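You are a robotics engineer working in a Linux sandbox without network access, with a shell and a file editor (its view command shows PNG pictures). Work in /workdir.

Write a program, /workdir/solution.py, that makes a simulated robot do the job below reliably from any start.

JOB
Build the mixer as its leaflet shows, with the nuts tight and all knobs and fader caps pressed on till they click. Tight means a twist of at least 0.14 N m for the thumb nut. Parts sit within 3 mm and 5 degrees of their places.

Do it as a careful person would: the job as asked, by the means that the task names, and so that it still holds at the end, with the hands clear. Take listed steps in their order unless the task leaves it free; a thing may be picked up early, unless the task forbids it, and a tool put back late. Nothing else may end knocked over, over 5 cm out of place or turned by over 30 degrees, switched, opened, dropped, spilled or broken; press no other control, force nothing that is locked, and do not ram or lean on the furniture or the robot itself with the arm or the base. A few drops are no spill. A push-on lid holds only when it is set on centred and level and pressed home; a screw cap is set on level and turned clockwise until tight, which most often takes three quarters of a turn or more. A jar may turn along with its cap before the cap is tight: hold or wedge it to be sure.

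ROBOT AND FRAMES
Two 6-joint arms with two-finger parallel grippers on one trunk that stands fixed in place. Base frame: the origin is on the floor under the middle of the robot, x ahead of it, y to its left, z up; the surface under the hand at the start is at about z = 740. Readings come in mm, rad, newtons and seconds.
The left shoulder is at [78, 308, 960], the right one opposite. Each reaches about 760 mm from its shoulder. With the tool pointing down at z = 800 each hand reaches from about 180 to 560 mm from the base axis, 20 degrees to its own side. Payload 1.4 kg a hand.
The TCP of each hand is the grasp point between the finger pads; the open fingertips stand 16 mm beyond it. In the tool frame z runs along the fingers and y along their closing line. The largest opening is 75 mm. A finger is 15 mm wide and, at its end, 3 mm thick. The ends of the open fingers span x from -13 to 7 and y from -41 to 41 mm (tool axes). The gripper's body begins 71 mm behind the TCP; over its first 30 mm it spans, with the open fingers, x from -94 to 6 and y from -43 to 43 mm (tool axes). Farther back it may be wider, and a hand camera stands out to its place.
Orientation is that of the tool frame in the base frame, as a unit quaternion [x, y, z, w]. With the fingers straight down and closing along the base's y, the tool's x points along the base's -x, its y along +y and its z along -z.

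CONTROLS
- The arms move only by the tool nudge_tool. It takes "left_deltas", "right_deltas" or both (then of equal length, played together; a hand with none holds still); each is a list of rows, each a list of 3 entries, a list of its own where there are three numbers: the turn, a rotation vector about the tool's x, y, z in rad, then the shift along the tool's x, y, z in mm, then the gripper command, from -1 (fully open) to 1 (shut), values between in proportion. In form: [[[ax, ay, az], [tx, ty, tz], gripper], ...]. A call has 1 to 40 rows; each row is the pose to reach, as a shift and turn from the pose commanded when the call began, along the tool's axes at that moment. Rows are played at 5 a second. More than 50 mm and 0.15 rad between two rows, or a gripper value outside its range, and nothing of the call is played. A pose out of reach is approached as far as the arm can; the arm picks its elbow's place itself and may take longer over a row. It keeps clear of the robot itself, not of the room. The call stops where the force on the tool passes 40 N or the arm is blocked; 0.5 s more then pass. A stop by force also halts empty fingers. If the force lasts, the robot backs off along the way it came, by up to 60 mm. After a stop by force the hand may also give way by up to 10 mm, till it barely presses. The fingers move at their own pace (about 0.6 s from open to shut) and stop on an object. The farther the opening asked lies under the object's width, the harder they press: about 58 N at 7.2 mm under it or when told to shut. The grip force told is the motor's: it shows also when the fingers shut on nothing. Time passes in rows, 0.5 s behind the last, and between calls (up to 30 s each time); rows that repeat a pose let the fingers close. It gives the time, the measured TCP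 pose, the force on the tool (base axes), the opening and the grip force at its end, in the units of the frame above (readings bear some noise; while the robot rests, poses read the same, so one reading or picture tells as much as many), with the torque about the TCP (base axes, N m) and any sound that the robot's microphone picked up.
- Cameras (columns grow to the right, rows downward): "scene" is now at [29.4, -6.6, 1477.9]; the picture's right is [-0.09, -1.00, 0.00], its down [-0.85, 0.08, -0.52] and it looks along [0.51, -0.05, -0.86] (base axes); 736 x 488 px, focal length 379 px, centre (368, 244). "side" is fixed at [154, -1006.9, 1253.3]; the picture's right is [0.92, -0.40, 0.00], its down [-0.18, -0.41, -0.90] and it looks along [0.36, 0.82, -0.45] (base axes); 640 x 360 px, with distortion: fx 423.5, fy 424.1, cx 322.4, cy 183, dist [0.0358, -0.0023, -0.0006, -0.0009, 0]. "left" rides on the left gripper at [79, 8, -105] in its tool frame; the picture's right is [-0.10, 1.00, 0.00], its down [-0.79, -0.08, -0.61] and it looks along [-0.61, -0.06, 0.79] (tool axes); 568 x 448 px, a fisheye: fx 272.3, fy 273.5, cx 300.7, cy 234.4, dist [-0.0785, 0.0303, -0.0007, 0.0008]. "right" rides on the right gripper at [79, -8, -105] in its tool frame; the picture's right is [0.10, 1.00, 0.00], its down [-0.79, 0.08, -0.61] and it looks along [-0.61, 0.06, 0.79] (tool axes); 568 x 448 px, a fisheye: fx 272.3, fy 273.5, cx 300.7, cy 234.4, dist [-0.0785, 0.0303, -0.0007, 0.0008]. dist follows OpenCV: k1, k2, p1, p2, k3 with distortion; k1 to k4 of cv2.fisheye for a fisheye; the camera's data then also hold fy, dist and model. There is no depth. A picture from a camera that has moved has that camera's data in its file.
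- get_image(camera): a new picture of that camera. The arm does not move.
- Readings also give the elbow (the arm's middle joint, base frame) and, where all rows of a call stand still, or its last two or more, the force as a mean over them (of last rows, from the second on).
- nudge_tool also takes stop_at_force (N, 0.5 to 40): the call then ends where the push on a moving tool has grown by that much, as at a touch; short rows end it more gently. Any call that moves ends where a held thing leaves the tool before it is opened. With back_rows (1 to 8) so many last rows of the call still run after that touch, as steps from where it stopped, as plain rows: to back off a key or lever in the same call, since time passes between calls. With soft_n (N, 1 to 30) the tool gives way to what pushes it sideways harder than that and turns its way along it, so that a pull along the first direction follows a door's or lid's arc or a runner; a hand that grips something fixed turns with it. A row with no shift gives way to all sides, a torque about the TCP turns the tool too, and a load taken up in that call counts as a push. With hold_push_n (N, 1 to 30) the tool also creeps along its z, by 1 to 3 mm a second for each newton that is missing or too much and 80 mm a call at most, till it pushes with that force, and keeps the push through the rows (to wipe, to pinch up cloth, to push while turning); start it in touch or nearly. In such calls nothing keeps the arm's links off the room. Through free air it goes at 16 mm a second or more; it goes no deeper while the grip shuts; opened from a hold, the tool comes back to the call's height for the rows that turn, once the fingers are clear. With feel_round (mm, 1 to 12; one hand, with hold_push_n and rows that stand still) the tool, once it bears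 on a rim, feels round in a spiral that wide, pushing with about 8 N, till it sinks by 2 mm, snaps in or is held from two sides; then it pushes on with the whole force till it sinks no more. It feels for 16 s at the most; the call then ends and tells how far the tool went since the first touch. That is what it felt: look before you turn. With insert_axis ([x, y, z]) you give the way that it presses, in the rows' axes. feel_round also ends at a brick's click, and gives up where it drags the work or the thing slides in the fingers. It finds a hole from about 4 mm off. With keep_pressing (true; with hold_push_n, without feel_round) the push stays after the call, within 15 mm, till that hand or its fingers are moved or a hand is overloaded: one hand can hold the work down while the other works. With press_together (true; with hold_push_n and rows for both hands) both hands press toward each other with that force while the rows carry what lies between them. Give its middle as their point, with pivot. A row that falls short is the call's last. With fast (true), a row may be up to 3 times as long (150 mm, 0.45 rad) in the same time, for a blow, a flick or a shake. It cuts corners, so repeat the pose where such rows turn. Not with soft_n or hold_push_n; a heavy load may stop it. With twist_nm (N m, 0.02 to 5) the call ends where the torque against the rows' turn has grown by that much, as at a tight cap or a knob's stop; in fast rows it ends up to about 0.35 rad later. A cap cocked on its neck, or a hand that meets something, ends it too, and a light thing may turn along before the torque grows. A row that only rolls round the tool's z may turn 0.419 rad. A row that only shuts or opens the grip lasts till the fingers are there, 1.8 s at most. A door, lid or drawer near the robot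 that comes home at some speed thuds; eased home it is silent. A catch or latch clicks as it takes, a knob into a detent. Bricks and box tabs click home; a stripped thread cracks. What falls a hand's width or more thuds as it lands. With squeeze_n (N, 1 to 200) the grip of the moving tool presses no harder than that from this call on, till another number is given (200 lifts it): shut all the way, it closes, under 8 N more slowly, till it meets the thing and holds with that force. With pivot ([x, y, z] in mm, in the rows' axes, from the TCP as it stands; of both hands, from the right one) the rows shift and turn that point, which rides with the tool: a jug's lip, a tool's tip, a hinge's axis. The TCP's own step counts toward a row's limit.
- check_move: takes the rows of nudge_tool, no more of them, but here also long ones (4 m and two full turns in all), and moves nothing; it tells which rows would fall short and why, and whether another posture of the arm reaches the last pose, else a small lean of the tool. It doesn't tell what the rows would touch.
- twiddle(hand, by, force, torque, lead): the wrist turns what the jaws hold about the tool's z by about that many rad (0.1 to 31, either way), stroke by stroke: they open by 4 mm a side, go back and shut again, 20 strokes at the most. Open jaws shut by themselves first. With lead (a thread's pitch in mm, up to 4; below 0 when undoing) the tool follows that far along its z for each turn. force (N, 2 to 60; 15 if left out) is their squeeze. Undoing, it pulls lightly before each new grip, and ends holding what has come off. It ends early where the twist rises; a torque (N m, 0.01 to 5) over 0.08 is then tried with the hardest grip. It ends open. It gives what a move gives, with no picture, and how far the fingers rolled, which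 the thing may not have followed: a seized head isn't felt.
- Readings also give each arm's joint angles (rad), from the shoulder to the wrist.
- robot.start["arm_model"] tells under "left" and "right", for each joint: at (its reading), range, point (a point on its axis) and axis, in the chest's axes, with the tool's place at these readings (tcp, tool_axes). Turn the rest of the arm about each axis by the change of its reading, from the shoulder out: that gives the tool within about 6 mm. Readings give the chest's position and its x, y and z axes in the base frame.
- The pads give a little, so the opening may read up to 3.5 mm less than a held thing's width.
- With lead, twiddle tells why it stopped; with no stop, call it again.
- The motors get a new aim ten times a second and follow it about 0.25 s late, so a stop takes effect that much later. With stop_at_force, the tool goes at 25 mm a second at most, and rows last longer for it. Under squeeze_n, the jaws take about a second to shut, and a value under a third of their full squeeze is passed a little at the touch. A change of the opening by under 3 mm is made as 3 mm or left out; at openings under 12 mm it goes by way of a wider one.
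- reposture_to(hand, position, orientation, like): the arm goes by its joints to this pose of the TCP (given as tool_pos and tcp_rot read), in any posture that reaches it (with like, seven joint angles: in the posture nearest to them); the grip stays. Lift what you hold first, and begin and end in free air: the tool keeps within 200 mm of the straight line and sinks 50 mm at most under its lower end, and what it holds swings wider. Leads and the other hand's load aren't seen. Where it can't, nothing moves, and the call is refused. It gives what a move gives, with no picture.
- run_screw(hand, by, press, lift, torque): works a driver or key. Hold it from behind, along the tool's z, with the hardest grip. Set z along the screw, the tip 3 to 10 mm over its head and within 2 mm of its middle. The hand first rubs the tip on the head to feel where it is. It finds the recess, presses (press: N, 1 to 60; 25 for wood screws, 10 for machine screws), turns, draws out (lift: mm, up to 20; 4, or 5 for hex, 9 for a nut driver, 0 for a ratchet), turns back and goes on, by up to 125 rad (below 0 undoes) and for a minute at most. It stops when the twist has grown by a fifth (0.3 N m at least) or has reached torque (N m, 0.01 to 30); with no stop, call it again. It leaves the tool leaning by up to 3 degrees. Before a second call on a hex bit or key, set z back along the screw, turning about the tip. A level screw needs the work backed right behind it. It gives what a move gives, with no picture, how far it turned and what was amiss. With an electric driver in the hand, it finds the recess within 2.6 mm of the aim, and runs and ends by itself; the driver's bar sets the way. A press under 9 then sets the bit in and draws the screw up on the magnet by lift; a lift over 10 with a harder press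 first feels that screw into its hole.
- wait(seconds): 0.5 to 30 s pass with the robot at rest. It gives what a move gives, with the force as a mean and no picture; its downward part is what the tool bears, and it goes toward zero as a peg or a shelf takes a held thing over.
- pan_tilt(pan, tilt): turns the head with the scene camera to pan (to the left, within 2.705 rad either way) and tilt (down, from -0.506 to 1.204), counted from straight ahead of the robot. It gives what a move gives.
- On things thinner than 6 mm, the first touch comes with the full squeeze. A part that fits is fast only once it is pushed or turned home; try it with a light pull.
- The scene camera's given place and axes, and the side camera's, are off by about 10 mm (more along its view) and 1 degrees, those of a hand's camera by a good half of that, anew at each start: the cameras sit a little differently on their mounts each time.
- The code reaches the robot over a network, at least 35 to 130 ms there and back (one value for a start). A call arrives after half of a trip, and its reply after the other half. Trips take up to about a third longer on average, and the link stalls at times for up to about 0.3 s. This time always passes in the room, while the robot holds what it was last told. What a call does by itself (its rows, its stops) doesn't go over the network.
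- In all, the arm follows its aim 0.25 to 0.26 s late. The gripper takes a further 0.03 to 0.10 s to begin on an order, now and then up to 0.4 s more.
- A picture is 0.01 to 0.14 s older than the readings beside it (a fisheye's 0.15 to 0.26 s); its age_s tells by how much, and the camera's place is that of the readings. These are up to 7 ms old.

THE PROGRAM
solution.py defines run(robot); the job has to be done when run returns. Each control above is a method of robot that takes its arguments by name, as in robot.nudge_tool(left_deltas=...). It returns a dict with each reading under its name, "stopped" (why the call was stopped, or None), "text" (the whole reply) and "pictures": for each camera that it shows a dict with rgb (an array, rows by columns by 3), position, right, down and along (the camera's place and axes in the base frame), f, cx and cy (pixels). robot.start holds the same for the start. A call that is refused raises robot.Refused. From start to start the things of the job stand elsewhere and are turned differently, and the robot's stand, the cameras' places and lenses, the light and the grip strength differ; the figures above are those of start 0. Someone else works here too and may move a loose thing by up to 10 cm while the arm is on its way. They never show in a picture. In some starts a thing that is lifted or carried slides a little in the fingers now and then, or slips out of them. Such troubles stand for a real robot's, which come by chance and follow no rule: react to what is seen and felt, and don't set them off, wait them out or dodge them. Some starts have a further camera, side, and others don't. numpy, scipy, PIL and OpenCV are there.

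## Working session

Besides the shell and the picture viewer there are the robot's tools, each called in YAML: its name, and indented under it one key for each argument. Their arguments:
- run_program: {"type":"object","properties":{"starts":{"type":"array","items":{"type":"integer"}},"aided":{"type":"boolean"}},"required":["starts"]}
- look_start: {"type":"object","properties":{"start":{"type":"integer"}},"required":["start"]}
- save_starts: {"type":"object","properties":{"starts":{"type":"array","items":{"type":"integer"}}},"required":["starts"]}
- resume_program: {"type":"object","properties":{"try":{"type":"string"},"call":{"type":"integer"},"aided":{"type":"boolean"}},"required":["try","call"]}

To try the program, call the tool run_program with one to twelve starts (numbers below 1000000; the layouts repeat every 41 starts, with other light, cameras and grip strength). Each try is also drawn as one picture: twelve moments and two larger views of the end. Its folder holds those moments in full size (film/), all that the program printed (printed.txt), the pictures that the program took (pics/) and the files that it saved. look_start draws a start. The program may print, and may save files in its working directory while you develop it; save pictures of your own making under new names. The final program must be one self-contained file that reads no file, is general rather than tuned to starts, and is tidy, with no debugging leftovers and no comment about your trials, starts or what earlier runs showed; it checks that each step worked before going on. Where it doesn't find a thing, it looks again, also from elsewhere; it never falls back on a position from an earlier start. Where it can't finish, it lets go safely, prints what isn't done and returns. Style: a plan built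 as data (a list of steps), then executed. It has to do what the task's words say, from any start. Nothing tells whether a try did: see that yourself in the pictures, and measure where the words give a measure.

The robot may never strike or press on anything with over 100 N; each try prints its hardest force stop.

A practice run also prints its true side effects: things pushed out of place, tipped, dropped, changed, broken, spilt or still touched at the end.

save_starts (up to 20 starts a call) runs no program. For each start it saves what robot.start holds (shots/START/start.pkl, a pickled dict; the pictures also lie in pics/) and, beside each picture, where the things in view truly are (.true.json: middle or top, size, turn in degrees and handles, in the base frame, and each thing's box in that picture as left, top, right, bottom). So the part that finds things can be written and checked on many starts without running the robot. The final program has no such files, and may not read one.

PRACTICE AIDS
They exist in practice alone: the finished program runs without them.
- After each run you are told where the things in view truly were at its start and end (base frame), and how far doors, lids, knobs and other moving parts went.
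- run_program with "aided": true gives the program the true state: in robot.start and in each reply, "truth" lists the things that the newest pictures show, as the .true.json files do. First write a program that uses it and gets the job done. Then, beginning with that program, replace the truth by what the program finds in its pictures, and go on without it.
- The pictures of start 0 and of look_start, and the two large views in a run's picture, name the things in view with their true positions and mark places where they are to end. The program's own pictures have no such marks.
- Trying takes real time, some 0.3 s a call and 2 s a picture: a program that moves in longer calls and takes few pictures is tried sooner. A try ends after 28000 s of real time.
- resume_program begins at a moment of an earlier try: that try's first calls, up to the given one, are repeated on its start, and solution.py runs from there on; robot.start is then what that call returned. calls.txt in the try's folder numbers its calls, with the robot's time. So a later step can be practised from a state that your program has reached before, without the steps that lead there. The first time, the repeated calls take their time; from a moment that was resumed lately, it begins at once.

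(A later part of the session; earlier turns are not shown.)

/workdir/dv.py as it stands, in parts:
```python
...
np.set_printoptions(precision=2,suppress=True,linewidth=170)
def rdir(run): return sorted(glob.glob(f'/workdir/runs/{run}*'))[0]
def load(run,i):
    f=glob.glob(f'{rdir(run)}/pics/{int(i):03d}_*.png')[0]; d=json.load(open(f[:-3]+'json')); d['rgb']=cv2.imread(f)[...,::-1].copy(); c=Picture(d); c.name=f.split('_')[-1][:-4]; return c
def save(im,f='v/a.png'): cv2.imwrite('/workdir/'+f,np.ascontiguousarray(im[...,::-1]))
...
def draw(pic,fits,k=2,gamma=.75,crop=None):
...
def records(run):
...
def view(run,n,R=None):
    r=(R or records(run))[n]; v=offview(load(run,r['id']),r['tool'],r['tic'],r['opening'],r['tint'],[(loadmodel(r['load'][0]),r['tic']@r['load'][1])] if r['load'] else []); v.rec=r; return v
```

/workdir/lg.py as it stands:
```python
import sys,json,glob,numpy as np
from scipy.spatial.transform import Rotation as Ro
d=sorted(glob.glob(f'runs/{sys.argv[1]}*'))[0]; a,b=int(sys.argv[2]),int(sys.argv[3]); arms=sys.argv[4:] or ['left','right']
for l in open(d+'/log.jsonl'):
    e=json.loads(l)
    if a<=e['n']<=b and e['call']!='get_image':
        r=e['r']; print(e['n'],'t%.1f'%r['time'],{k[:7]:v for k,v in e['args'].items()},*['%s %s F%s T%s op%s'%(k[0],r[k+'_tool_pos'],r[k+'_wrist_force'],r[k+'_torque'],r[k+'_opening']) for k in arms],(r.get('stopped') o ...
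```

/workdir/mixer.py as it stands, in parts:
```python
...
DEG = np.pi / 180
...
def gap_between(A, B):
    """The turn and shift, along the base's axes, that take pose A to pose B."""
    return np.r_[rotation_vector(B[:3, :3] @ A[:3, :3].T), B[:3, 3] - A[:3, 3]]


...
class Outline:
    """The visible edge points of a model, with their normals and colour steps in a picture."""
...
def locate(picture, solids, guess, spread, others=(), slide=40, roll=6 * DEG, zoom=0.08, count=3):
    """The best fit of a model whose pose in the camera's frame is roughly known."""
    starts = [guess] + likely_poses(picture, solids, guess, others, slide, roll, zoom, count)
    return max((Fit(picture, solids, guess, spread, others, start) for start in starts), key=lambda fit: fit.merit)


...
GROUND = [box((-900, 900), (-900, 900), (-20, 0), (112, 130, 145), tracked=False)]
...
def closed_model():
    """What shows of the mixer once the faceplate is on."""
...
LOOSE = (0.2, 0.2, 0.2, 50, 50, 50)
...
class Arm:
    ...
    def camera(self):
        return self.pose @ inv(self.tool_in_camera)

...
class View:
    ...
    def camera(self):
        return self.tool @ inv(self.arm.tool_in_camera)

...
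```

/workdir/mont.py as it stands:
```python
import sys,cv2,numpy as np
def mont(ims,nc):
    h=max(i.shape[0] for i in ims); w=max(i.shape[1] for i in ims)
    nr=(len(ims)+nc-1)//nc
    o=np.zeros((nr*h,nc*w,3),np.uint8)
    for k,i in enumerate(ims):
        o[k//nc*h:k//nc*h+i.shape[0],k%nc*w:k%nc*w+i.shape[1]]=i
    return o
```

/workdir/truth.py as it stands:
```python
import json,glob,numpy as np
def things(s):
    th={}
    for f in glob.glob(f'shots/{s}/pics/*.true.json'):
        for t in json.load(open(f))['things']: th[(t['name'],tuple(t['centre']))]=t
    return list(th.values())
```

```bash
cd /workdir; cat src/b_vision.py src/c_models.py
```

```text
# ---------------------------------------------------------------- pictures and outline fitting

ANY = (-1, -1, -1)
OPPONENT = np.array([[0.4, 0.55, 0.25], [0.95, -1.05, 0.1], [0.45, 0.45, -0.9]])
BODY_ROW = 325  # the gripper's body fills a hand camera's picture from this row on


class Picture:
    """A camera's picture with its lens model. Points are in the camera's own frame."""

    def __init__(self, data):
        self.rgb = np.asarray(data["rgb"])
        axes = Rotation.from_matrix(np.array([data["right"], data["down"], data["along"]]).T)
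        self.pose = pose(axes.as_matrix(), data["position"])
        self.focal = np.array([data["f"], data.get("fy", data["f"])])
        self.centre = np.array([data["cx"], data["cy"]])
        self.fisheye = data["dist"] if data.get("model") == "fisheye" else None
        self.slopes = {}

    def stretch(self, angle):
        return np.polyval([*self.fisheye[::-1], 1], angle ** 2)

    def project(self, points):
        if self.fisheye is None:
            return points[..., :2] / points[..., 2:] * self.focal + self.centre
        radius = norm(points[..., :2], axis=-1) + 1e-9
        angle = np.minimum(np.arctan2(radius, points[..., 2]), 1.6)
        return points[..., :2] * (angle * self.stretch(angle) / radius)[..., None] * self.focal + self.centre

    def rays(self, pixels):
        flat = (np.asarray(pixels, float) - self.centre) / self.focal
        radius = norm(flat, axis=-1) + 1e-9
        angle = np.arctan(radius)
        if self.fisheye is not None:
            for _ in range(8):
                angle = radius / self.stretch(angle)
        return np.concatenate([flat * (np.sin(angle) / radius)[..., None], np.cos(angle)[..., None]], -1)

    def shows(self, pixels, rim=5):
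        rows, columns = self.rgb.shape[:2]
        if self.fisheye is None:
            return ((pixels > rim) & (pixels < [columns - 1 - rim, rows - 1 - rim])).all(-1)
        inside = ((pixels > rim) & (pixels < [columns - 1 - rim, BODY_ROW])).all(-1)
        return inside & (norm((pixels - self.centre) / self.focal, axis=-1) < 0.98)

    def colours(self, pixels):
        pixels = pixels.astype(np.float32)
        return cv2.remap(self.rgb, pixels[..., 0], pixels[..., 1], cv2.INTER_LINEAR).astype(float)

    def gradients(self, blur):
        if blur not in self.slopes:
            smooth = cv2.GaussianBlur(self.rgb.astype(np.float32), (0, 0), blur)
            level = cv2.GaussianBlur(smooth.mean(2), (0, 0), 3)[..., None]
            gain = (130 / (level + 30)) ** 0.7 * blur / 8
            smooth = smooth @ OPPONENT.T.astype(np.float32)
            self.slopes[blur] = [cv2.Sobel(smooth, cv2.CV_32F, *way) * gain for way in ((1, 0), (0, 1))]
        return self.slopes[blur]


class Solid:
    """A convex body between two matching polygons. flat: a mark on a surface; vivid: known by its hue alone."""

    def __init__(self, lower, upper, top, side=None, tracked=True, flat=False, vivid=False):
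        V = self.corners = np.vstack([lower, upper]).astype(float)
        n = len(lower)
        i, j = np.arange(n), (np.arange(n) + 1) % n
        self.middle = V.mean(0)
        self.radius = norm(V - self.middle, axis=1).max()
        normals = np.vstack([np.cross(V[j + n] - V[i], V[i + n] - V[j]), np.cross(V[1] - V[0], V[2] - V[1]),
                             np.cross(V[n + 1] - V[n], V[n + 2] - V[n + 1])])
        faces = np.vstack([(V[i] + V[j] + V[i + n] + V[j + n]) / 4, V[:n].mean(0), V[n:].mean(0)])
        outward = np.sign(((faces - self.middle) * normals).sum(1))
        self.normals = normals * (outward / norm(normals, axis=1))[:, None]
        self.offsets = (self.normals * faces).sum(1)
        edges = np.vstack([np.c_[i + n, j + n, i, 0 * i + n + 1], np.c_[i, j, i, 0 * i + n], np.c_[j, j + n, i, j]])
        self.edges = edges[:n] if flat else edges  # two corners and two faces each
        self.sharp = (self.normals[self.edges[:, 2]] * self.normals[self.edges[:, 3]]).sum(1) < 0.6
        side = np.multiply(top, 0.62) if side is None else side
        self.colours = np.where((self.normals[:, 2] > 0.6)[:, None] | flat, top, side).astype(float)
        self.tracked, self.vivid = tracked, vivid

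    def at(self, T):
        other = copy.copy(self)
        other.corners, other.middle, other.normals = apply(T, self.corners), apply(T, self.middle), self.normals @ T[:3, :3].T
        other.offsets = self.offsets + other.normals @ T[:3, 3]
        return other


def box(xs, ys, zs, *colours, **options):
    ring = [(xs[0], ys[0]), (xs[1], ys[0]), (xs[1], ys[1]), (xs[0], ys[1])]
    return Solid(*([(x, y, z) for x, y in ring] for z in zs), *colours, **options)


def around(middle, half):
    return middle - half, middle + half


def cylinder(x, y, radius, zs, *colours, sides=16, **options):
    angles = np.arange(sides) * 2 * np.pi / sides
    ring = np.c_[np.cos(angles), np.sin(angles)] * 2 / (1 + np.cos(np.pi / sides))
    rings = (np.c_[ring * r + (x, y), np.full(sides, z)] for r, z in zip(np.broadcast_to(radius, 2), zs))
    return Solid(*rings, *colours, **options)


def cast(scene, rays):
    """Colour, index and distance of the solid that each ray meets. scene: (solids, pose) pairs."""
    colour, index, depth = np.full((len(rays), 3), -1.0), np.full(len(rays), -1), np.full(len(rays), np.inf)
    count = itertools.count()
    for solids, T in scene:
        eye, ways = -T[:3, 3] @ T[:3, :3], rays @ T[:3, :3]
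        for solid, k in zip(solids, count):
            sight = solid.middle - eye
            tangent = sight @ sight - solid.radius ** 2
            near = np.nonzero(ways @ sight > (np.sqrt(tangent) if tangent > 0 else -np.inf))[0]
            if len(near):
                slope = ways[near] @ solid.normals.T
                reach = (solid.offsets - solid.normals @ eye) / np.where(abs(slope) < 1e-9, 1e-9, slope)
                entries = np.where(slope <= -1e-9, reach, -np.inf)
                entry, leave = entries.max(1), np.where(slope > -1e-9, reach, np.inf).min(1)
                hit = (0 < entry) & (entry < leave) & (entry < depth[near])
                near = near[hit]
                colour[near], index[near], depth[near] = solid.colours[entries.argmax(1)[hit]], k, entry[hit]
    return colour, index, depth


class Outline:
    """The visible edge points of a model, with their normals and colour steps in a picture."""

    def __init__(self, picture, solids, T, others=(), spacing=4.0):
        self.picture = picture
        eye = -T[:3, 3] @ T[:3, :3]
        ends, owner = [], []
        for k, solid in enumerate(solids):
            if solid.tracked:
                a, b = (solid.normals @ eye > solid.offsets)[solid.edges[:, 2:]].T
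                ends.append(solid.corners[solid.edges[(a != b) | (a & b & solid.sharp), :2]])
                owner += [k] * len(ends[-1])
        ends = np.vstack(ends)
        lengths = norm(np.diff(picture.project(apply(T, ends)), axis=1)[:, 0], axis=1)
        counts = np.minimum(lengths / spacing + np.arange(len(ends)) * 0.618 % 1, 60).astype(int)
        edge = np.repeat(np.arange(len(ends)), counts)
        part = (np.arange(len(edge)) - (np.cumsum(counts) - counts)[edge] + 0.5) / counts[edge]
        along = (ends[:, 1] - ends[:, 0])[edge]
        self.points, self.owner = ends[edge, 0] + part[:, None] * along, np.array(owner, int)[edge]
        self.pixels = picture.project(apply(T, self.points))
        along = picture.project(apply(T, self.points + along * 1e-3)) - self.pixels
        self.normals = along[:, ::-1] * [-1, 1] / (norm(along, axis=1)[:, None] + 1e-12)
        self.steps, self.vivid = np.zeros_like(self.points), np.array([solid.vivid for solid in solids])[self.owner]
        self.keep(picture.shows(self.pixels))
        beside = np.vstack([self.pixels + 0.6 * self.normals, self.pixels - 0.6 * self.normals])
        colour, index, depth = (np.array(np.split(a, 2)) for a in cast([(solids, T), *others], picture.rays(beside)))
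        own = index == self.owner
        in_front = np.where(own, np.inf, depth).min(0) > norm(apply(T, self.points), axis=1) - 6
        unknown = colour[..., 0] < 0
        steps = (colour[0] - colour[1]) @ OPPONENT.T
        sizes = norm(steps, axis=1)
        steps[self.vivid, 0] = 0
        self.steps = np.where(unknown.any(0)[:, None], 0, steps / (norm(steps, axis=1)[:, None] + 1e-9))
        self.keep(own.any(0) & in_front & (unknown.any(0) | (sizes > 22)) & ~(unknown.all(0) & own.all(0)))

    def __len__(self):
        return len(self.points)

    def keep(self, which):
        for name in ("points", "owner", "pixels", "normals", "steps", "vivid"):
            setattr(self, name, getattr(self, name)[which])

    def response(self, offsets, blur):
        """How strongly the picture shows each point's edge at the given pixel offsets from it."""
        at = (self.pixels[:, None] + offsets).astype(np.float32)
        gx, gy = (cv2.remap(g, at[..., 0], at[..., 1], cv2.INTER_CUBIC if blur < 1 else cv2.INTER_LINEAR)
                  for g in self.picture.gradients(blur))
        nx, ny = self.normals.T[..., None, None].astype(np.float32)
        across, along = gx * nx + gy * ny, gy * nx - gx * ny
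        size = norm(across, axis=-1)
        terms = across * self.steps[:, None].astype(np.float32)
        hue = terms[..., 1] + terms[..., 2]
        expected = hue + np.where(self.vivid[:, None], np.minimum(0.7 * abs(across[..., 0]), 2 * hue), terms[..., 0])
        match = np.where(self.steps.any(1)[:, None], expected, 0.7 * size)
        return match * np.clip(match / (np.hypot(size, 1.5 * norm(along, axis=-1)) + 1e-3), 0, 1)

    def nearest_edges(self, reach):
        """For each point the offset of the best edge along its normal, and a weight for it."""
        way = np.arange(-reach - 0.5, reach + 0.51, 0.5)
        offsets, aside = way[:, None] * self.normals[:, None], 0.8 * self.normals[:, None, ::-1] * [1, -1]
        r = sum(self.response(offsets + s * aside, 0.8 if reach < 6 else 1.2) for s in (-1, 1)) / 2
        mid = r[:, 1:-1]
        peaks = (mid >= r[:, :-2]) & (mid > r[:, 2:]) & (mid > 2.2)
        merit = peaks * mid / (mid + 6) * np.exp(-0.7 * (way[1:-1] / reach) ** 2)
        best = merit.argmax(1)
        a, b, c = (r[np.arange(len(r)), best + k] for k in range(3))
        between = 0.25 * np.clip((a - c) / np.minimum(a - 2 * b + c, -1e-6), -1, 1)
        return way[best + 1] + between, (merit.max(1) > 0) * b / (b + 6)

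    def jacobian(self, T, normals):
        """Pixel shifts along the normals for a small turn and shift of the model in its own frame."""
        points = apply(T, self.points)
        pixels = self.picture.project(points)
        slopes = np.stack([((self.picture.project(points + 0.01 * axis) - pixels) * normals).sum(1) * 100
                           for axis in T[:3, :3].T], 1)
        return np.c_[np.cross(self.points, slopes), slopes]


class Fit:
    """A model drawn onto a picture's edges, from `start`, and held near `guess` by `spread`."""

    def __init__(self, picture, solids, guess, spread, others=(), start=None, reaches=(10, 6, 4, 2.5, 2), spacing=4.0):
        self.pose, self.quality, self.merit = guess if start is None else start, 0.0, 0.0
        prior = np.diag(np.asarray(spread, float) ** -2)
        for reach in reaches:
            outline = Outline(picture, solids, self.pose, others, spacing)
            if len(outline) < 8:
                return
            offsets, strength = outline.nearest_edges(reach)
            A, away, x = outline.jacobian(self.pose, outline.normals), untwist(inv(guess) @ self.pose), np.zeros(6)
            for limit in np.geomspace(reach * 1.3, max(reach * 0.4, 1.3), 6):
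                weights = strength * np.clip(1 - ((offsets - A @ x) / limit) ** 2, 0, 1) ** 2 / (reach * 0.35) ** 2
                self.information = A.T @ (A * weights[:, None]) + prior
                x = np.linalg.solve(self.information, A.T @ (weights * offsets) - prior @ away)
            self.pose = self.pose @ twist(x)
        self.outline, self.found = outline, (strength > 0) & (abs(offsets - A @ x) < 1)
        self.quality = self.found.mean()
        self.merit = self.quality * len(outline) ** 0.3


def likely_poses(picture, solids, T, others, slide, roll, zoom, count):
    """Poses near T whose outlines match best when slid (px), rolled and zoomed in the picture."""
    outline = Outline(picture, solids, T, others, 5.0)
    if len(outline) < 8:
        return []
    outline.keep(np.random.default_rng(0).permutation(len(outline))[:300])
    n, step, middle = len(outline), 2.5, outline.pixels.mean(0)
    spokes = outline.pixels - middle
    size = norm(spokes, axis=1).max()
    half, pad = int(slide / step) + 1, int(size * np.hypot(roll, zoom) / step) + 2
    line = np.arange(-half - pad, half + pad + 1) * step
    r = outline.response(np.stack(np.meshgrid(line, line), -1).reshape(-1, 2), 1.6).reshape(n, len(line), -1)
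    windows = np.lib.stride_tricks.sliding_window_view(r / (r + 6), (2 * half + 1,) * 2, axis=(1, 2))
    trials = []
    for angle, scale in itertools.product(*(np.arange(-int(v * size / 4), int(v * size / 4) + 1) * 4 / size
                                            for v in (roll, zoom))):
        warped = (1 + scale) * spokes @ about_z(angle)[:2, :2]
        column, row = (np.round((warped - spokes) / step).astype(int) + pad).T
        scores = windows[np.arange(n), row, column].sum(0)
        best = np.array(np.unravel_index(scores.argmax(), scores.shape))
        trials.append((scores.max(), middle + warped + step * (best[::-1] - half)))
    chosen, poses = [], []
    for _, pixels in sorted(trials, key=lambda trial: -trial[0]):
        if len(chosen) < count and all(norm(pixels - other, axis=1).mean() > 5 for other in chosen):
            chosen.append(pixels)
            X, damping = T, np.diag(np.array([0.01, 0.01, 0.05, 30, 30, 30]) ** -2)
            for _ in range(3):
                A = np.vstack([outline.jacobian(X, axis) for axis in np.eye(2)])
                miss = (pixels - picture.project(apply(X, outline.points))).T.ravel()
                X = X @ twist(np.linalg.solve(A.T @ A / n + damping, A.T @ miss / n))
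            poses.append(X)
    return poses


def locate(picture, solids, guess, spread, others=(), slide=40, roll=6 * DEG, zoom=0.08, count=3):
    """The best fit of a model whose pose in the camera's frame is roughly known."""
    starts = [guess] + likely_poses(picture, solids, guess, others, slide, roll, zoom, count)
    return max((Fit(picture, solids, guess, spread, others, start) for start in starts), key=lambda fit: fit.merit)


# ---------------------------------------------------------------- the kit and the fingers
# The mixer's frame has x towards the MAIN side, y towards the GAIN row and z up from its foot.

COLUMNS = (-69, -23, 23, 69)  # CH1, CH2, CH3, MAIN
GAIN_ROW, TONE_ROW, MAIN_ROW, FADER_ROW = 52, 14, -36, -38
STUDS = [(x, y) for x in (-111, 111) for y in (-76, 76)]
RACK_SLOTS = (-66, -22, 22, 66)
RACK_FLOOR, CASE_FLOOR, PLATE_FOOT, PLATE_TOP, STUD_TOP, SHAFT_TOP, LEVER_TOP = 6.0, 8.0, 50.0, 52.0, 60.5, 68.0, 63.0
HANDLE_X, HANDLE_Z = 111.0, 31.0
SIGNS = (-1, 1)
CREAM = (225, 215, 190)
GROUND = [box((-900, 900), (-900, 900), (-20, 0), (112, 130, 145), tracked=False)]
PLATE_GROUND = [box((-900, 900), (-900, 900), (-20, 0), CREAM, tracked=False)]


def card_model(main, x=0.0, z=0.0):
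    board = ((200, 75, 65), (125, 38, 25)) if main else ((70, 125, 75), (40, 58, 25))
    solids = [box(around(x, 1.26), (-72, 72), (z, z + 35.7), *board)]
    solids += [box(around(x, 2.4), (s * 72, s * 80), (z, z + 37.7), (62, 60, 60), (38, 35, 35)) for s in SIGNS]
    for y in (GAIN_ROW, MAIN_ROW if main else TONE_ROW):
        solids += [box(around(x, 5.85), around(y, 6.9), (z + 26.6, z + 39.5), (55, 90, 95), (40, 58, 52)),
                   cylinder(x, y, 2.5, (z + 39.5, z + 60), (170, 165, 160), (125, 115, 105), sides=10)]
    if not main:
        solids += [box(around(x, 4.7), around(FADER_ROW, 31.9), (z + 28.6, z + 39.7), ANY),
                   box(around(x, 1.2), around(FADER_ROW, 4), (z + 39.7, z + 55), ANY)]
    return solids


def rack_model():
    solids = [box((-88.2, 88.2), (-83.1, 83.1), (0, RACK_FLOOR), (155, 115, 75))]
    for a, b in zip((-89.5, *RACK_SLOTS), (*RACK_SLOTS, 89.5)):
        solids += [box((a + 1.6, b - 1.6), around(s * 64, 4.9), (RACK_FLOOR, 26), (190, 140, 90), (110, 70, 35))
                   for s in SIGNS]
    return solids


def case_model():
    wall, red = ((80, 80, 82), (48, 48, 50)), (175, 50, 40)
    solids = [box((-122, 122), (-86, 86), (2, CASE_FLOOR), (35, 105, 55))]
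    for s in SIGNS:
        solids += [box((-126.7, 126.7), (s * 85.9, s * 89.5), (2, PLATE_FOOT), *wall),
                   box((s * 122, s * 126.7), (-86, 86), (2, PLATE_FOOT), *wall),
                   box((s * 126.7, s * 137.1), (-90.7, 90.7), (2, 48.4), (125, 85, 60))]
        for x in COLUMNS:
            main = x == COLUMNS[-1]
            solids.append(box(around(x + s * 4.7, 1.75), (-29.6, 29.6), (CASE_FLOOR, 12.8), red if main else (40, 40, 40)))
            solids += [box(around(x + s * 6.2, 1.6), around(end * 78.9, 7.2), (CASE_FLOOR, 42.3), red if main else (200, 195, 175))
                       for end in SIGNS]
    for x, y in STUDS:
        solids += [cylinder(x, y, 5.5, (CASE_FLOOR, PLATE_FOOT), (170, 170, 170), ANY, sides=6, tracked=False),
                   cylinder(x, y, 1.9, (PLATE_FOOT, STUD_TOP), ANY, sides=8)]
    return solids


def plate_model(z=0.0, hole=(85, 100, 110)):
    face = (z + 2, z + 2.02)
    solids = [box((-125, 125), (-90, 90), (z, face[0]), CREAM, CREAM)]
    for x in COLUMNS:
        main = x == COLUMNS[-1]
        solids += [cylinder(x, y, 4.35, face, hole, flat=True) for y in (GAIN_ROW, MAIN_ROW if main else TONE_ROW)]
        if not main:
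            solids.append(box(around(x, 2.7), around(FADER_ROW, 28), face, hole, flat=True))
    solids += [cylinder(x, y, 3.4, face, hole, flat=True) for x, y in STUDS]
    for k, lamp in enumerate([(170, 60, 50), (200, 160, 60)] + [(75, 130, 70)] * 4):
        solids += [box(around(x, 3.1), around(23.1 - 5.83 * k, 1.6), face, lamp, flat=True) for x in (64, 74)]
    for x in (-HANDLE_X, HANDLE_X):
        solids += [cylinder(x, y, 5, (face[0], z + 30), ANY, sides=6, tracked=False) for y in (-32, 32)]
        solids.append(box(around(x, 4), (-36, 36), around(z + HANDLE_Z, 4), ANY, tracked=False))
    return solids


def round_model(profile, colour, vivid=True):
    """A turned part from its (radius, height) steps."""
    return [cylinder(0, 0, *zip(a, b), colour, colour, sides=20, vivid=vivid) for a, b in zip(profile, profile[1:])]


KNOB = ((8.5, 0), (8.5, 15.6), (7.1, 18))
PART_MODELS = {
    "nut": [cylinder(0, 0, 6.5, (0, 4.4), ANY), cylinder(0, 0, 9.6, (4.4, 13), ANY, sides=20),
            cylinder(0, 0, 3.1, (13, 13.02), ANY, flat=True)],
    "red": round_model(KNOB, (140, 30, 28)),
    "blue": round_model(KNOB, (35, 65, 140)),
    "yellow": round_model(KNOB, (160, 125, 20)),
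    "black": round_model(((14, 0), (14, 15.6), (12.6, 18)), (30, 30, 32), vivid=False),
    "cap": [box((-6.6, 6.6), (-11.9, 11.9), (0, 12.4), (215, 205, 195), (85, 85, 85)),
            box((-6.4, 6.4), (-0.6, 0.6), (12.4, 12.42), (60, 55, 50), flat=True)],
}


class Seat:
    """The place of a nut, knob or cap on the mixer, and the pin (stud, shaft or lever) that takes it."""

    def __init__(self, kind, x, y):
        self.kind, self.home = kind, shift(x, y, PLATE_TOP if kind == "nut" else PLATE_TOP + 2)
        self.top = shift(x, y, {"nut": STUD_TOP, "cap": LEVER_TOP}.get(kind, SHAFT_TOP))
        self.fast = False


def closed_model():
    """What shows of the mixer once the faceplate is on."""
    solids = [box((-126.7, 126.7), (-89.5, 89.5), (2, PLATE_FOOT), (48, 48, 50), (48, 48, 50))]
    solids += [box((s * 126.7, s * 137.1), (-90.7, 90.7), (2, 48.4), (125, 85, 60)) for s in SIGNS]
    solids += [cylinder(x, y, 1.9, (PLATE_TOP, STUD_TOP), ANY, sides=8) for x, y in STUDS]
    for x in COLUMNS:
        main = x == COLUMNS[-1]
        solids += [cylinder(x, y, 2.5, (PLATE_TOP, SHAFT_TOP), (170, 165, 160), (125, 115, 105), sides=10)
                   for y in (GAIN_ROW, MAIN_ROW if main else TONE_ROW)]
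        if not main:
            solids.append(box(around(x, 1.2), around(FADER_ROW, 4), (PLATE_TOP, LEVER_TOP), ANY))
    return solids + plate_model(PLATE_FOOT, (70, 65, 55))


# A finger's sections from tip to root, in the tool's frame: z, x from, x to, y from, y to.
FINGER = ((16, -4.7, 7.2, 0, 2.6), (-8.9, -24.8, 6.5, 0.3, 7.4), (-48, -65.8, 7.2, 4.2, 22.9), (-70, -80, 7, 4, 24))


def finger_model(opening):
    solids = []
    for s in SIGNS:
        rings = [[(x, s * (opening / 2 + y), z) for x, y in ((x0, y0), (x1, y0), (x1, y1), (0.3 * x0 + 0.7 * x1, y1))]
                 for z, x0, x1, y0, y1 in FINGER]
        solids += [Solid(rings[k + 1], rings[k], (30, 30, 32), (30, 30, 32), tracked=k < 2) for k in range(3)]
    return solids
```

```bash
cd /workdir; sed -i "s|def rdir(run): return sorted(glob.glob(f'/workdir/runs/{run}\*'))\[0\]|def rdir(run): return sorted(glob.glob(f'/workdir/runs/{run}*'),key=len)[0]|" dv.py
cat > t27.py <<'E'
from dv import *
import sys
# full views with the case fit drawn
run=sys.argv[1]; R=records(run); ns=[n for n in R if int(sys.argv[2])<=n<=int(sys.argv[3])]; print(ns)
ims=[]
for n in ns[-int(sys.argv[4]) if len(sys.argv)>4 else 0:]:
    v=view(run,n,R)
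    f=locate(v.picture,closed_model()+GROUND,inv(v.camera)@v.rec['things']['case'],LOOSE,[v.fingers,*v.held],20)
    W=v.camera@f.pose; d=gap_between(v.rec['things']['case'],W); print(n,'q%.2f'%f.quality,d[3:].round(1),(d[:3]/DEG).round(1),'tool in case',(inv(v.rec['things']['case'])@v.tool)[:3,3].round(1))
    im=draw(v.picture,[f]+[Outline(v.picture,m,T,[v.fingers],2) for m,T in v.held],k=2.5)
    ims.append(im[int(120*2.5):int(420*2.5),int(50*2.5):int(500*2.5)])
save(np.vstack(ims))
E
python3 t27.py 030_start1 409 417
```

```text
[410, 417]
410 q0.74 [-2.1  0.4  0.3] [-0.4  0.2  0.1] tool in case [111.  -77.6  93. ]
417 q0.60 [-11.6  -3.7  13.3] [1.7 4.3 0.7] tool in case [108.6 -80.7  78.6]
```

View /workdir/v/a.png

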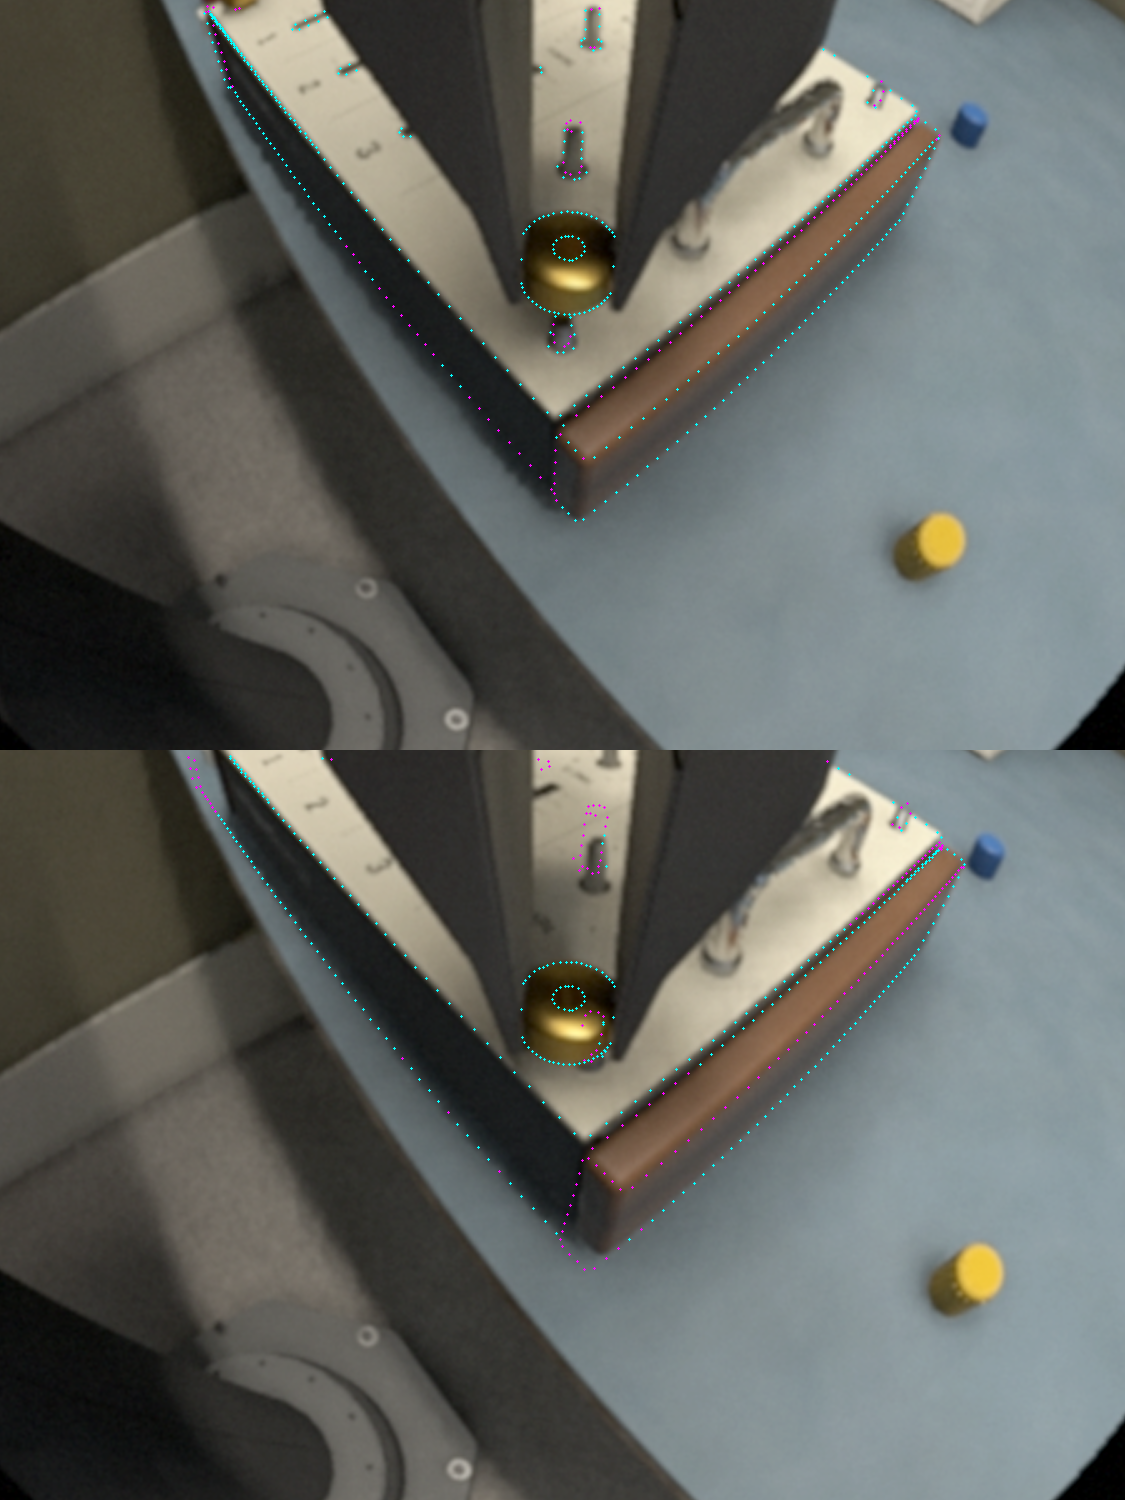

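```bash
cd /workdir; awk '/STEP faceplate/,/SURVEY/' runs/030_start16/out.txt | grep -v "see rack" | cut -c1-170 | head -24; python3 lg.py 030_start10 0 1; cat src/a_geometry.py | sed -n 75,151p
```

```text
STEP faceplate #216 t327
    see plate r #219 q1.00 363  jump [-0.   0.5] res [-2.2  0.4 -0.2] [-0.2  0.3  0.2]
    see plate r #222 q0.95 376  jump [-0.2  0.3] res [-1.5  0.4 -0.5] [-0.1  0.3  0.1]
[217-222] hover R(op28.2) plate (111.0,-37.0,22.5;90.0) 36 1.50 28 -> (612.5,-343.9,739.5;-85.6)
[217-226] take_plate R(op10.1) (111.0,-37.0,22.5;90.0) (614.3,-345.2,740.0;-86.0) 88.00 -> 
    see case l #227 q0.72 1399  jump [-0.2 -0.3] res [-0.9 -0.5  1.4] [ 0.1  0.2 -0. ]
[216-321] lay_plate RAISED Trouble('the faceplate does not go over the shafts')
faceplate: the faceplate does not go over the shafts
    see plate r #328 q0.99 356  jump [7.3 8.2] res [ 0.1 -0.7  0.1] [-0.3 -0.  -0. ]
[323-328] leave_plate R(op27.9) (614.0,-344.3,740.0;-85.7) -> 
[321-328] put_back R(op27.9) -> 
[321-330] free_hands -> 
    see case r #352 q0.76 1287 REJECTED jump [0. 0.] res [ 3.2 37.5  1.7] [-0.1  0.2  2. ]
    see case r #352 q0.76 1287  jump [0.5 0.2] res [-0.6 -0.3  1.4] [-0.1  0.2  0. ]
    see case r #352 q0.77 1211  jump [-0.5 -0.7] res [-1.1 -0.4  1.4] [ 0.1  0.2 -0.1]
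    see case r #352 q0.73 695  jump [-0.1 -0.6] res [-1.1  0.3 -0. ] [0.2 0.1 0.2]
    see plate r #352 q0.92 252  jump [ 0.  -1.1] res [-1.5 -1.  -0. ] [-0.   0.4 -0. ]
    see plate r #352 q0.89 190  jump [1.2 0.1] res [ 0.8  0.  -1.5] [-0.   0.1 -0.1]
    see plate r #352 q0.92 203  jump [-0.1 -0.2] res [-2.  -0.7 -1.8] [ 0.1  0.3 -0.2]
    see plate r #352 q0.93 236  jump [ 0.2 -0.1] res [ 0.9 -0.7 -1.2] [-0.1 -0.   0.1]
    see plate r #352 q0.93 215  jump [-0.1  0.1] res [-0.6  1.1  0.7] [0.1 0.1 0.2]
    see plate r #352 q0.91 192  jump [-0.3 -0.1] res [-2.1 -0.1  1.1] [-0.2  0.3  0.1]
SURVEY #352 case(434.8,37.8,740.0;-88.4) rack(635.0,283.2,740.0;-96.8) plate(626.0,-332.4,740.0;-87.6) cap(489,-214) cap(500,-160) cap(447,249) yellow(371,248) nut(469,-2
0 t0.0 {} l [280.9, 437.3, 968.6] F[0.1, 0.3, -0.3] T[0.01, -0.01, 0.02] op74.9 r [288.9, -167.7, 1030.7] F[-0.1, 0.0, -0.6] T[-0.03, -0.01, 0.03] op74.9 
1 t1.9 {'left_de': 5} l [328.4, 409.8, 949.7] F[-1.7, -1.7, -0.1] T[0.02, -0.02, 0.02] op74.9 r [289.0, -167.7, 1030.7] F[0.5, 0.3, 0.1] T[-0.01, 0.04, -0.01] op74.9 


def untwist(T):
    return np.r_[rotation_vector(T), T[:3, 3]]


def gap_between(A, B):
    """The turn and shift, along the base's axes, that take pose A to pose B."""
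    return np.r_[rotation_vector(B[:3, :3] @ A[:3, :3].T), B[:3, 3] - A[:3, 3]]


def moved(T, gap):
    return pose(rotation(gap[:3]) @ T[:3, :3], T[:3, 3] + gap[3:])


def hand_pose(place, yaw, tilt):
    """Fingers down, leaning by tilt so that they point towards yaw, and closing level across it."""
    return pose(about_z(yaw) @ rotation([0, -tilt, 0]) @ np.diag([-1.0, 1, -1]), place)


def backed(T, distance):
    """A tool pose drawn back as steeply upwards as its fingers can leave what lies between them."""
    way = UP - T[2, 1] * T[:3, 1]
    return shift(*(distance * way / norm(way))) @ T


# ---------------------------------------------------------------- kinematics

ARM_BASE = np.array([60.0, 300.0, 960.0])
SHOULDER_AHEAD, UPPER_ARM, FOREARM, FOREARM_BEND, WRIST_LINK = 20.0, 264.0, 252.25, 0.2402, 74.0
TCP_FROM_WRIST = np.array([44.0, 0.0, 166.3])
JOINT_LOW = np.array([-2.4, -1.4, 0.75, -1.44, 0.2, -1.93])
JOINT_HIGH = np.array([2.4, 1.9, 2.8, 1.44, 2.94, 1.93])


def forward(q, side):
    """The tool pose at joint angles q and its Jacobian (turn, shift). side: 1 left, -1 right."""
    across = np.array([-np.sin(q[0]), np.cos(q[0]), 0])
    out = np.cross(across, UP)
    pitches = np.cumsum(q[1:4]) - [0, FOREARM_BEND, 0]
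    links = np.outer(np.sin(pitches), out) + np.outer(np.cos(pitches), UP)
    base = ARM_BASE * [1, side, 1]
    points = np.cumsum([base, SHOULDER_AHEAD * out, *(links * [[UPPER_ARM], [FOREARM], [WRIST_LINK]]), 0 * UP], 0)
    hinge = np.cross(across, links[2])
    z = np.cos(q[4]) * across + np.sin(q[4]) * links[2]
    x = np.cos(q[5]) * hinge + np.sin(q[5]) * np.cross(z, hinge)
    R = np.c_[x, np.cross(z, x), z]
    tcp = points[-1] + R @ TCP_FROM_WRIST
    axes = np.array([UP, across, across, across, hinge, z])
    return pose(R, tcp), np.vstack([axes.T, np.cross(axes, tcp - points).T])


def backward(T, side):
    """Joint angles for one tool pose or many; out of reach the elbow's angle falls below its bend."""
    x, z = T[..., :3, 0], T[..., :3, 2]
    wrist = T[..., :3, 3] - T[..., :3, :3] @ TCP_FROM_WRIST - ARM_BASE * [1, side, 1]
    swing = np.arctan2(wrist[..., 1], wrist[..., 0])
    c, s = np.cos(swing), np.sin(swing)
    pitch = np.arctan2(z[..., 0] * c + z[..., 1] * s, z[..., 2]) % (2 * np.pi)
    hinge = np.stack([np.cos(pitch) * c, np.cos(pitch) * s, -np.sin(pitch)], -1)
    roll = np.arctan2((x * np.cross(z, hinge)).sum(-1), (x * hinge).sum(-1))
    out = norm(wrist[..., :2], axis=-1) - SHOULDER_AHEAD - WRIST_LINK * np.sin(pitch)
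    up = wrist[..., 2] - WRIST_LINK * np.cos(pitch)
    cosine = (out ** 2 + up ** 2 - UPPER_ARM ** 2 - FOREARM ** 2) / (2 * UPPER_ARM * FOREARM)
    bend = np.arccos(np.clip(cosine, -1, 1))
    shoulder = np.arctan2(out, up) - np.arctan2(FOREARM * np.sin(bend), UPPER_ARM + FOREARM * np.cos(bend))
    elbow = bend + FOREARM_BEND
    return np.stack([swing, shoulder, elbow - np.maximum(cosine - 1, 0), pitch - shoulder - elbow,
                     np.arccos(np.clip(z[..., 1] * c - z[..., 0] * s, -1, 1)), roll], -1)


def ease(T, side):
    """How far (rad) the joints stay inside their comfortable ranges at a tool pose; below 0 outside."""
    q = backward(np.asarray(T), side)
    return np.minimum(q - JOINT_LOW, JOINT_HIGH - q).min(-1)
```

```bash
cd /workdir; cat > t28.py <<'E'
from dv import *
import sys
# plain views, gamma-corrected, upright
run=sys.argv[1]; R=records(run); ims=[]
for n in map(int,sys.argv[2:]):
    n=min(R,key=lambda k:abs(k-n)); p=load(run,R[n]['id']); im=draw(p,[],k=1.3); im=im[int(110*1.3):].copy(); cv2.putText(im,str(n),(5,25),0,.8,(255,255,0),2); ims.append(im)
while len(ims)%2: ims.append(0*ims[0])
save(np.vstack([np.hstack(ims[i:i+2]) for i in range(0,len(ims),2)]))
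E
python3 - <<'E'
from dv import *
R=records('030_start16'); print([ (n,r['name'][0]) for n,r in R.items() if 215<n<335 or 690<n<712])
E
python3 t28.py 030_start16 227 240 260 275 300 318
```

```text
[(216, 'l'), (219, 'r'), (222, 'r'), (226, 'r'), (227, 'l'), (229, 'l'), (234, 'l'), (239, 'l'), (244, 'l'), (249, 'l'), (254, 'l'), (256, 'l'), (258, 'l'), (263, 'l'), (268, 'l'), (273, 'l'), (275, 'l'), (280, 'l'), (282, 'l'), (284, 'l'), (289, 'l'), (291, 'l'), (293, 'l'), (295, 'l'), (297, 'l'), (302, 'l'), (304, 'l'), (306, 'l'), (311, 'l'), (315, 'l'), (317, 'l'), (319, 'l'), (321, 'l'), (328, 'r'), (332, 'l'), (333, 'r'), (695, 'l'), (698, 'l'), (703, 'l'), (705, 'l'), (708, 'r'), (711, 'l')]
```

View /workdir/v/a.png

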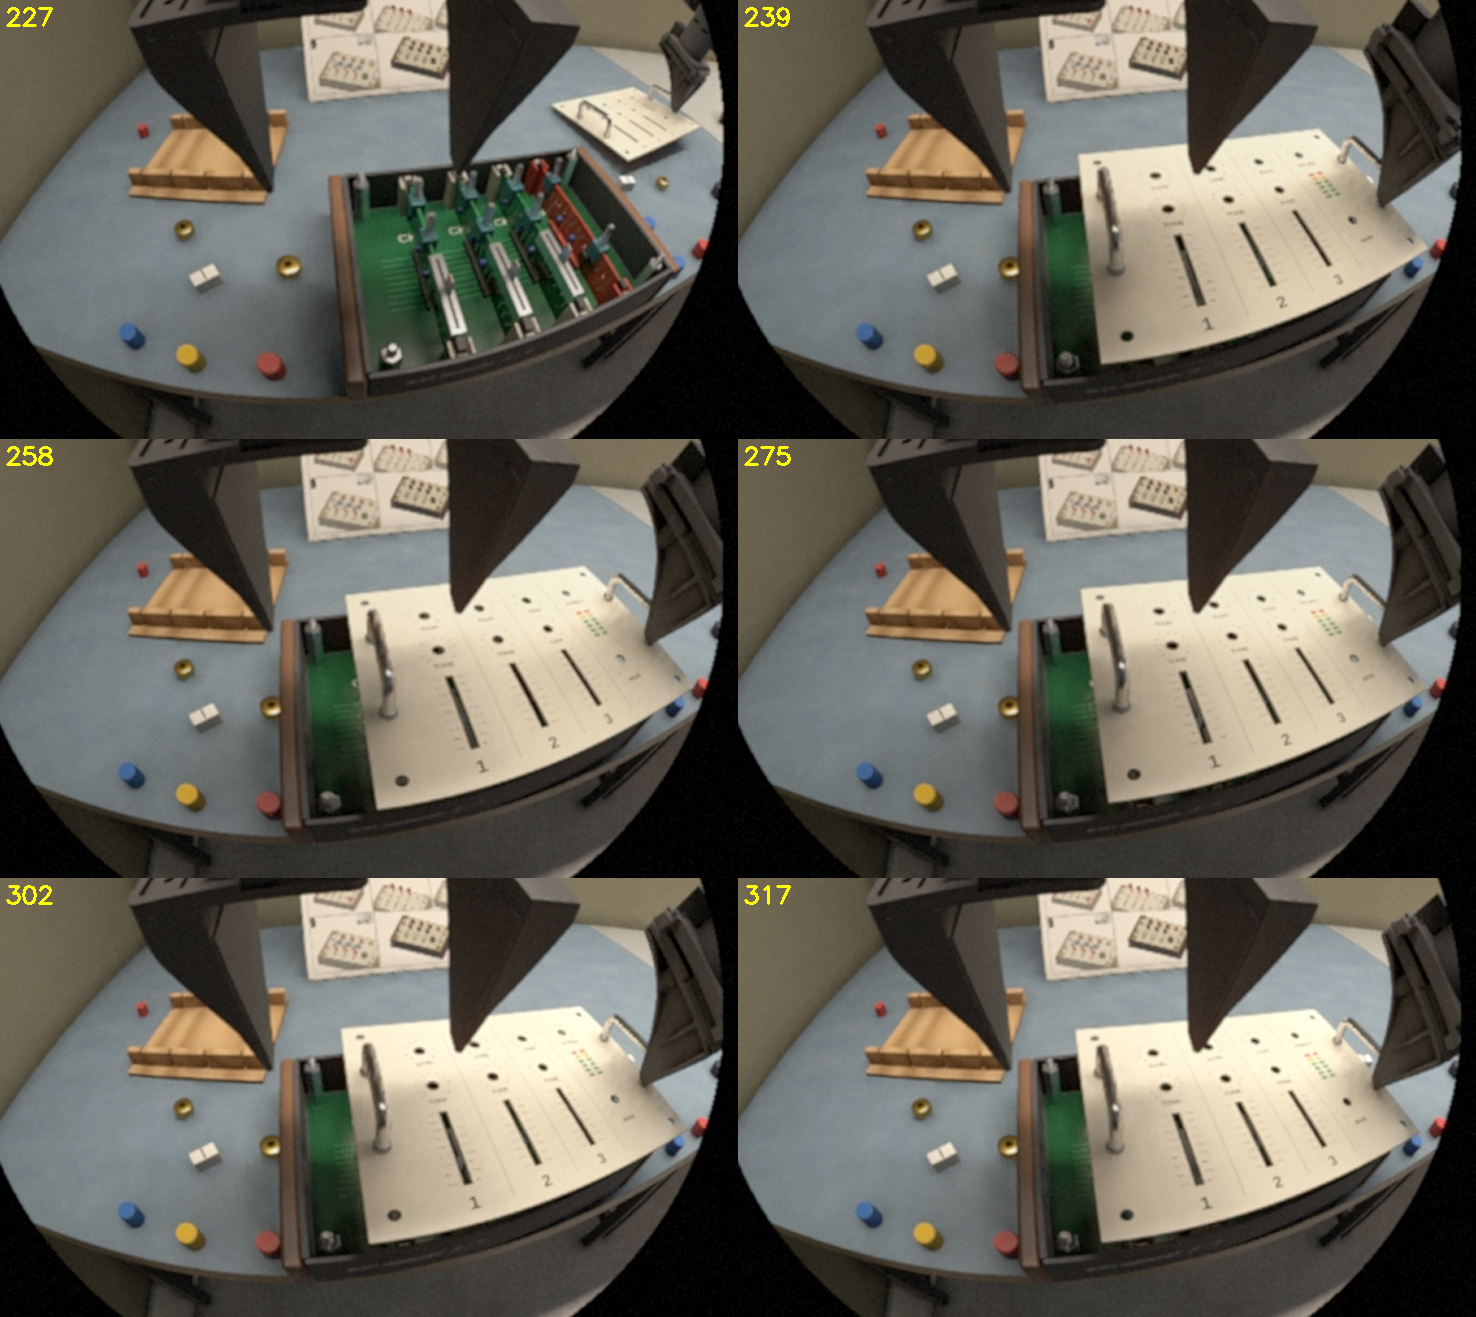

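```bash
cd /workdir; python3 lg.py 030_start16 225 231 right | cut -c1-200; python3 - <<'E'
from dv import *
R=records('030_start16')
for n in (227,229,234):
    print(n,[(t['name'],t['centre'],t.get('yaw')) for t in R[n]['truth'] if t['name'] in('mixer case','faceplate')])
E
python3 t28.py 030_start16 226 229 698 703 705 708
```

```text
225 t340.8 {'right_d': 6} r [592.2, -452.6, 803.9] F[0.1, 0.0, -4.9] T[-0.3, 0.03, -0.03] op10.1 
228 t350.1 {'right_d': 39} r [392.0, -133.9, 847.7] F[0.5, -9.4, 1.2] T[0.23, -0.15, -0.43] op10.1 
230 t351.3 {'right_d': 2} r [395.3, -133.5, 839.8] F[-3.5, -20.1, 8.8] T[1.35, -0.32, -0.59] op12.5 
231 t352.2 {'right_d': 2} r [403.4, -98.4, 834.6] F[0.3, -9.0, 4.4] T[0.24, 0.03, -0.27] op10.1 
227 [('mixer case', [434.0, 8.0, 770.0], -89.0), ('faceplate', [616.0, -334.0, 782.0], -85.0)]
229 [('mixer case', [434.0, 15.0, 770.0], -89.0), ('faceplate', [438.0, -40.0, 832.0], -95.0)]
234 [('mixer case', [436.0, 45.0, 770.0], -87.0), ('faceplate', [433.0, 20.0, 828.0], -90.0)]
```

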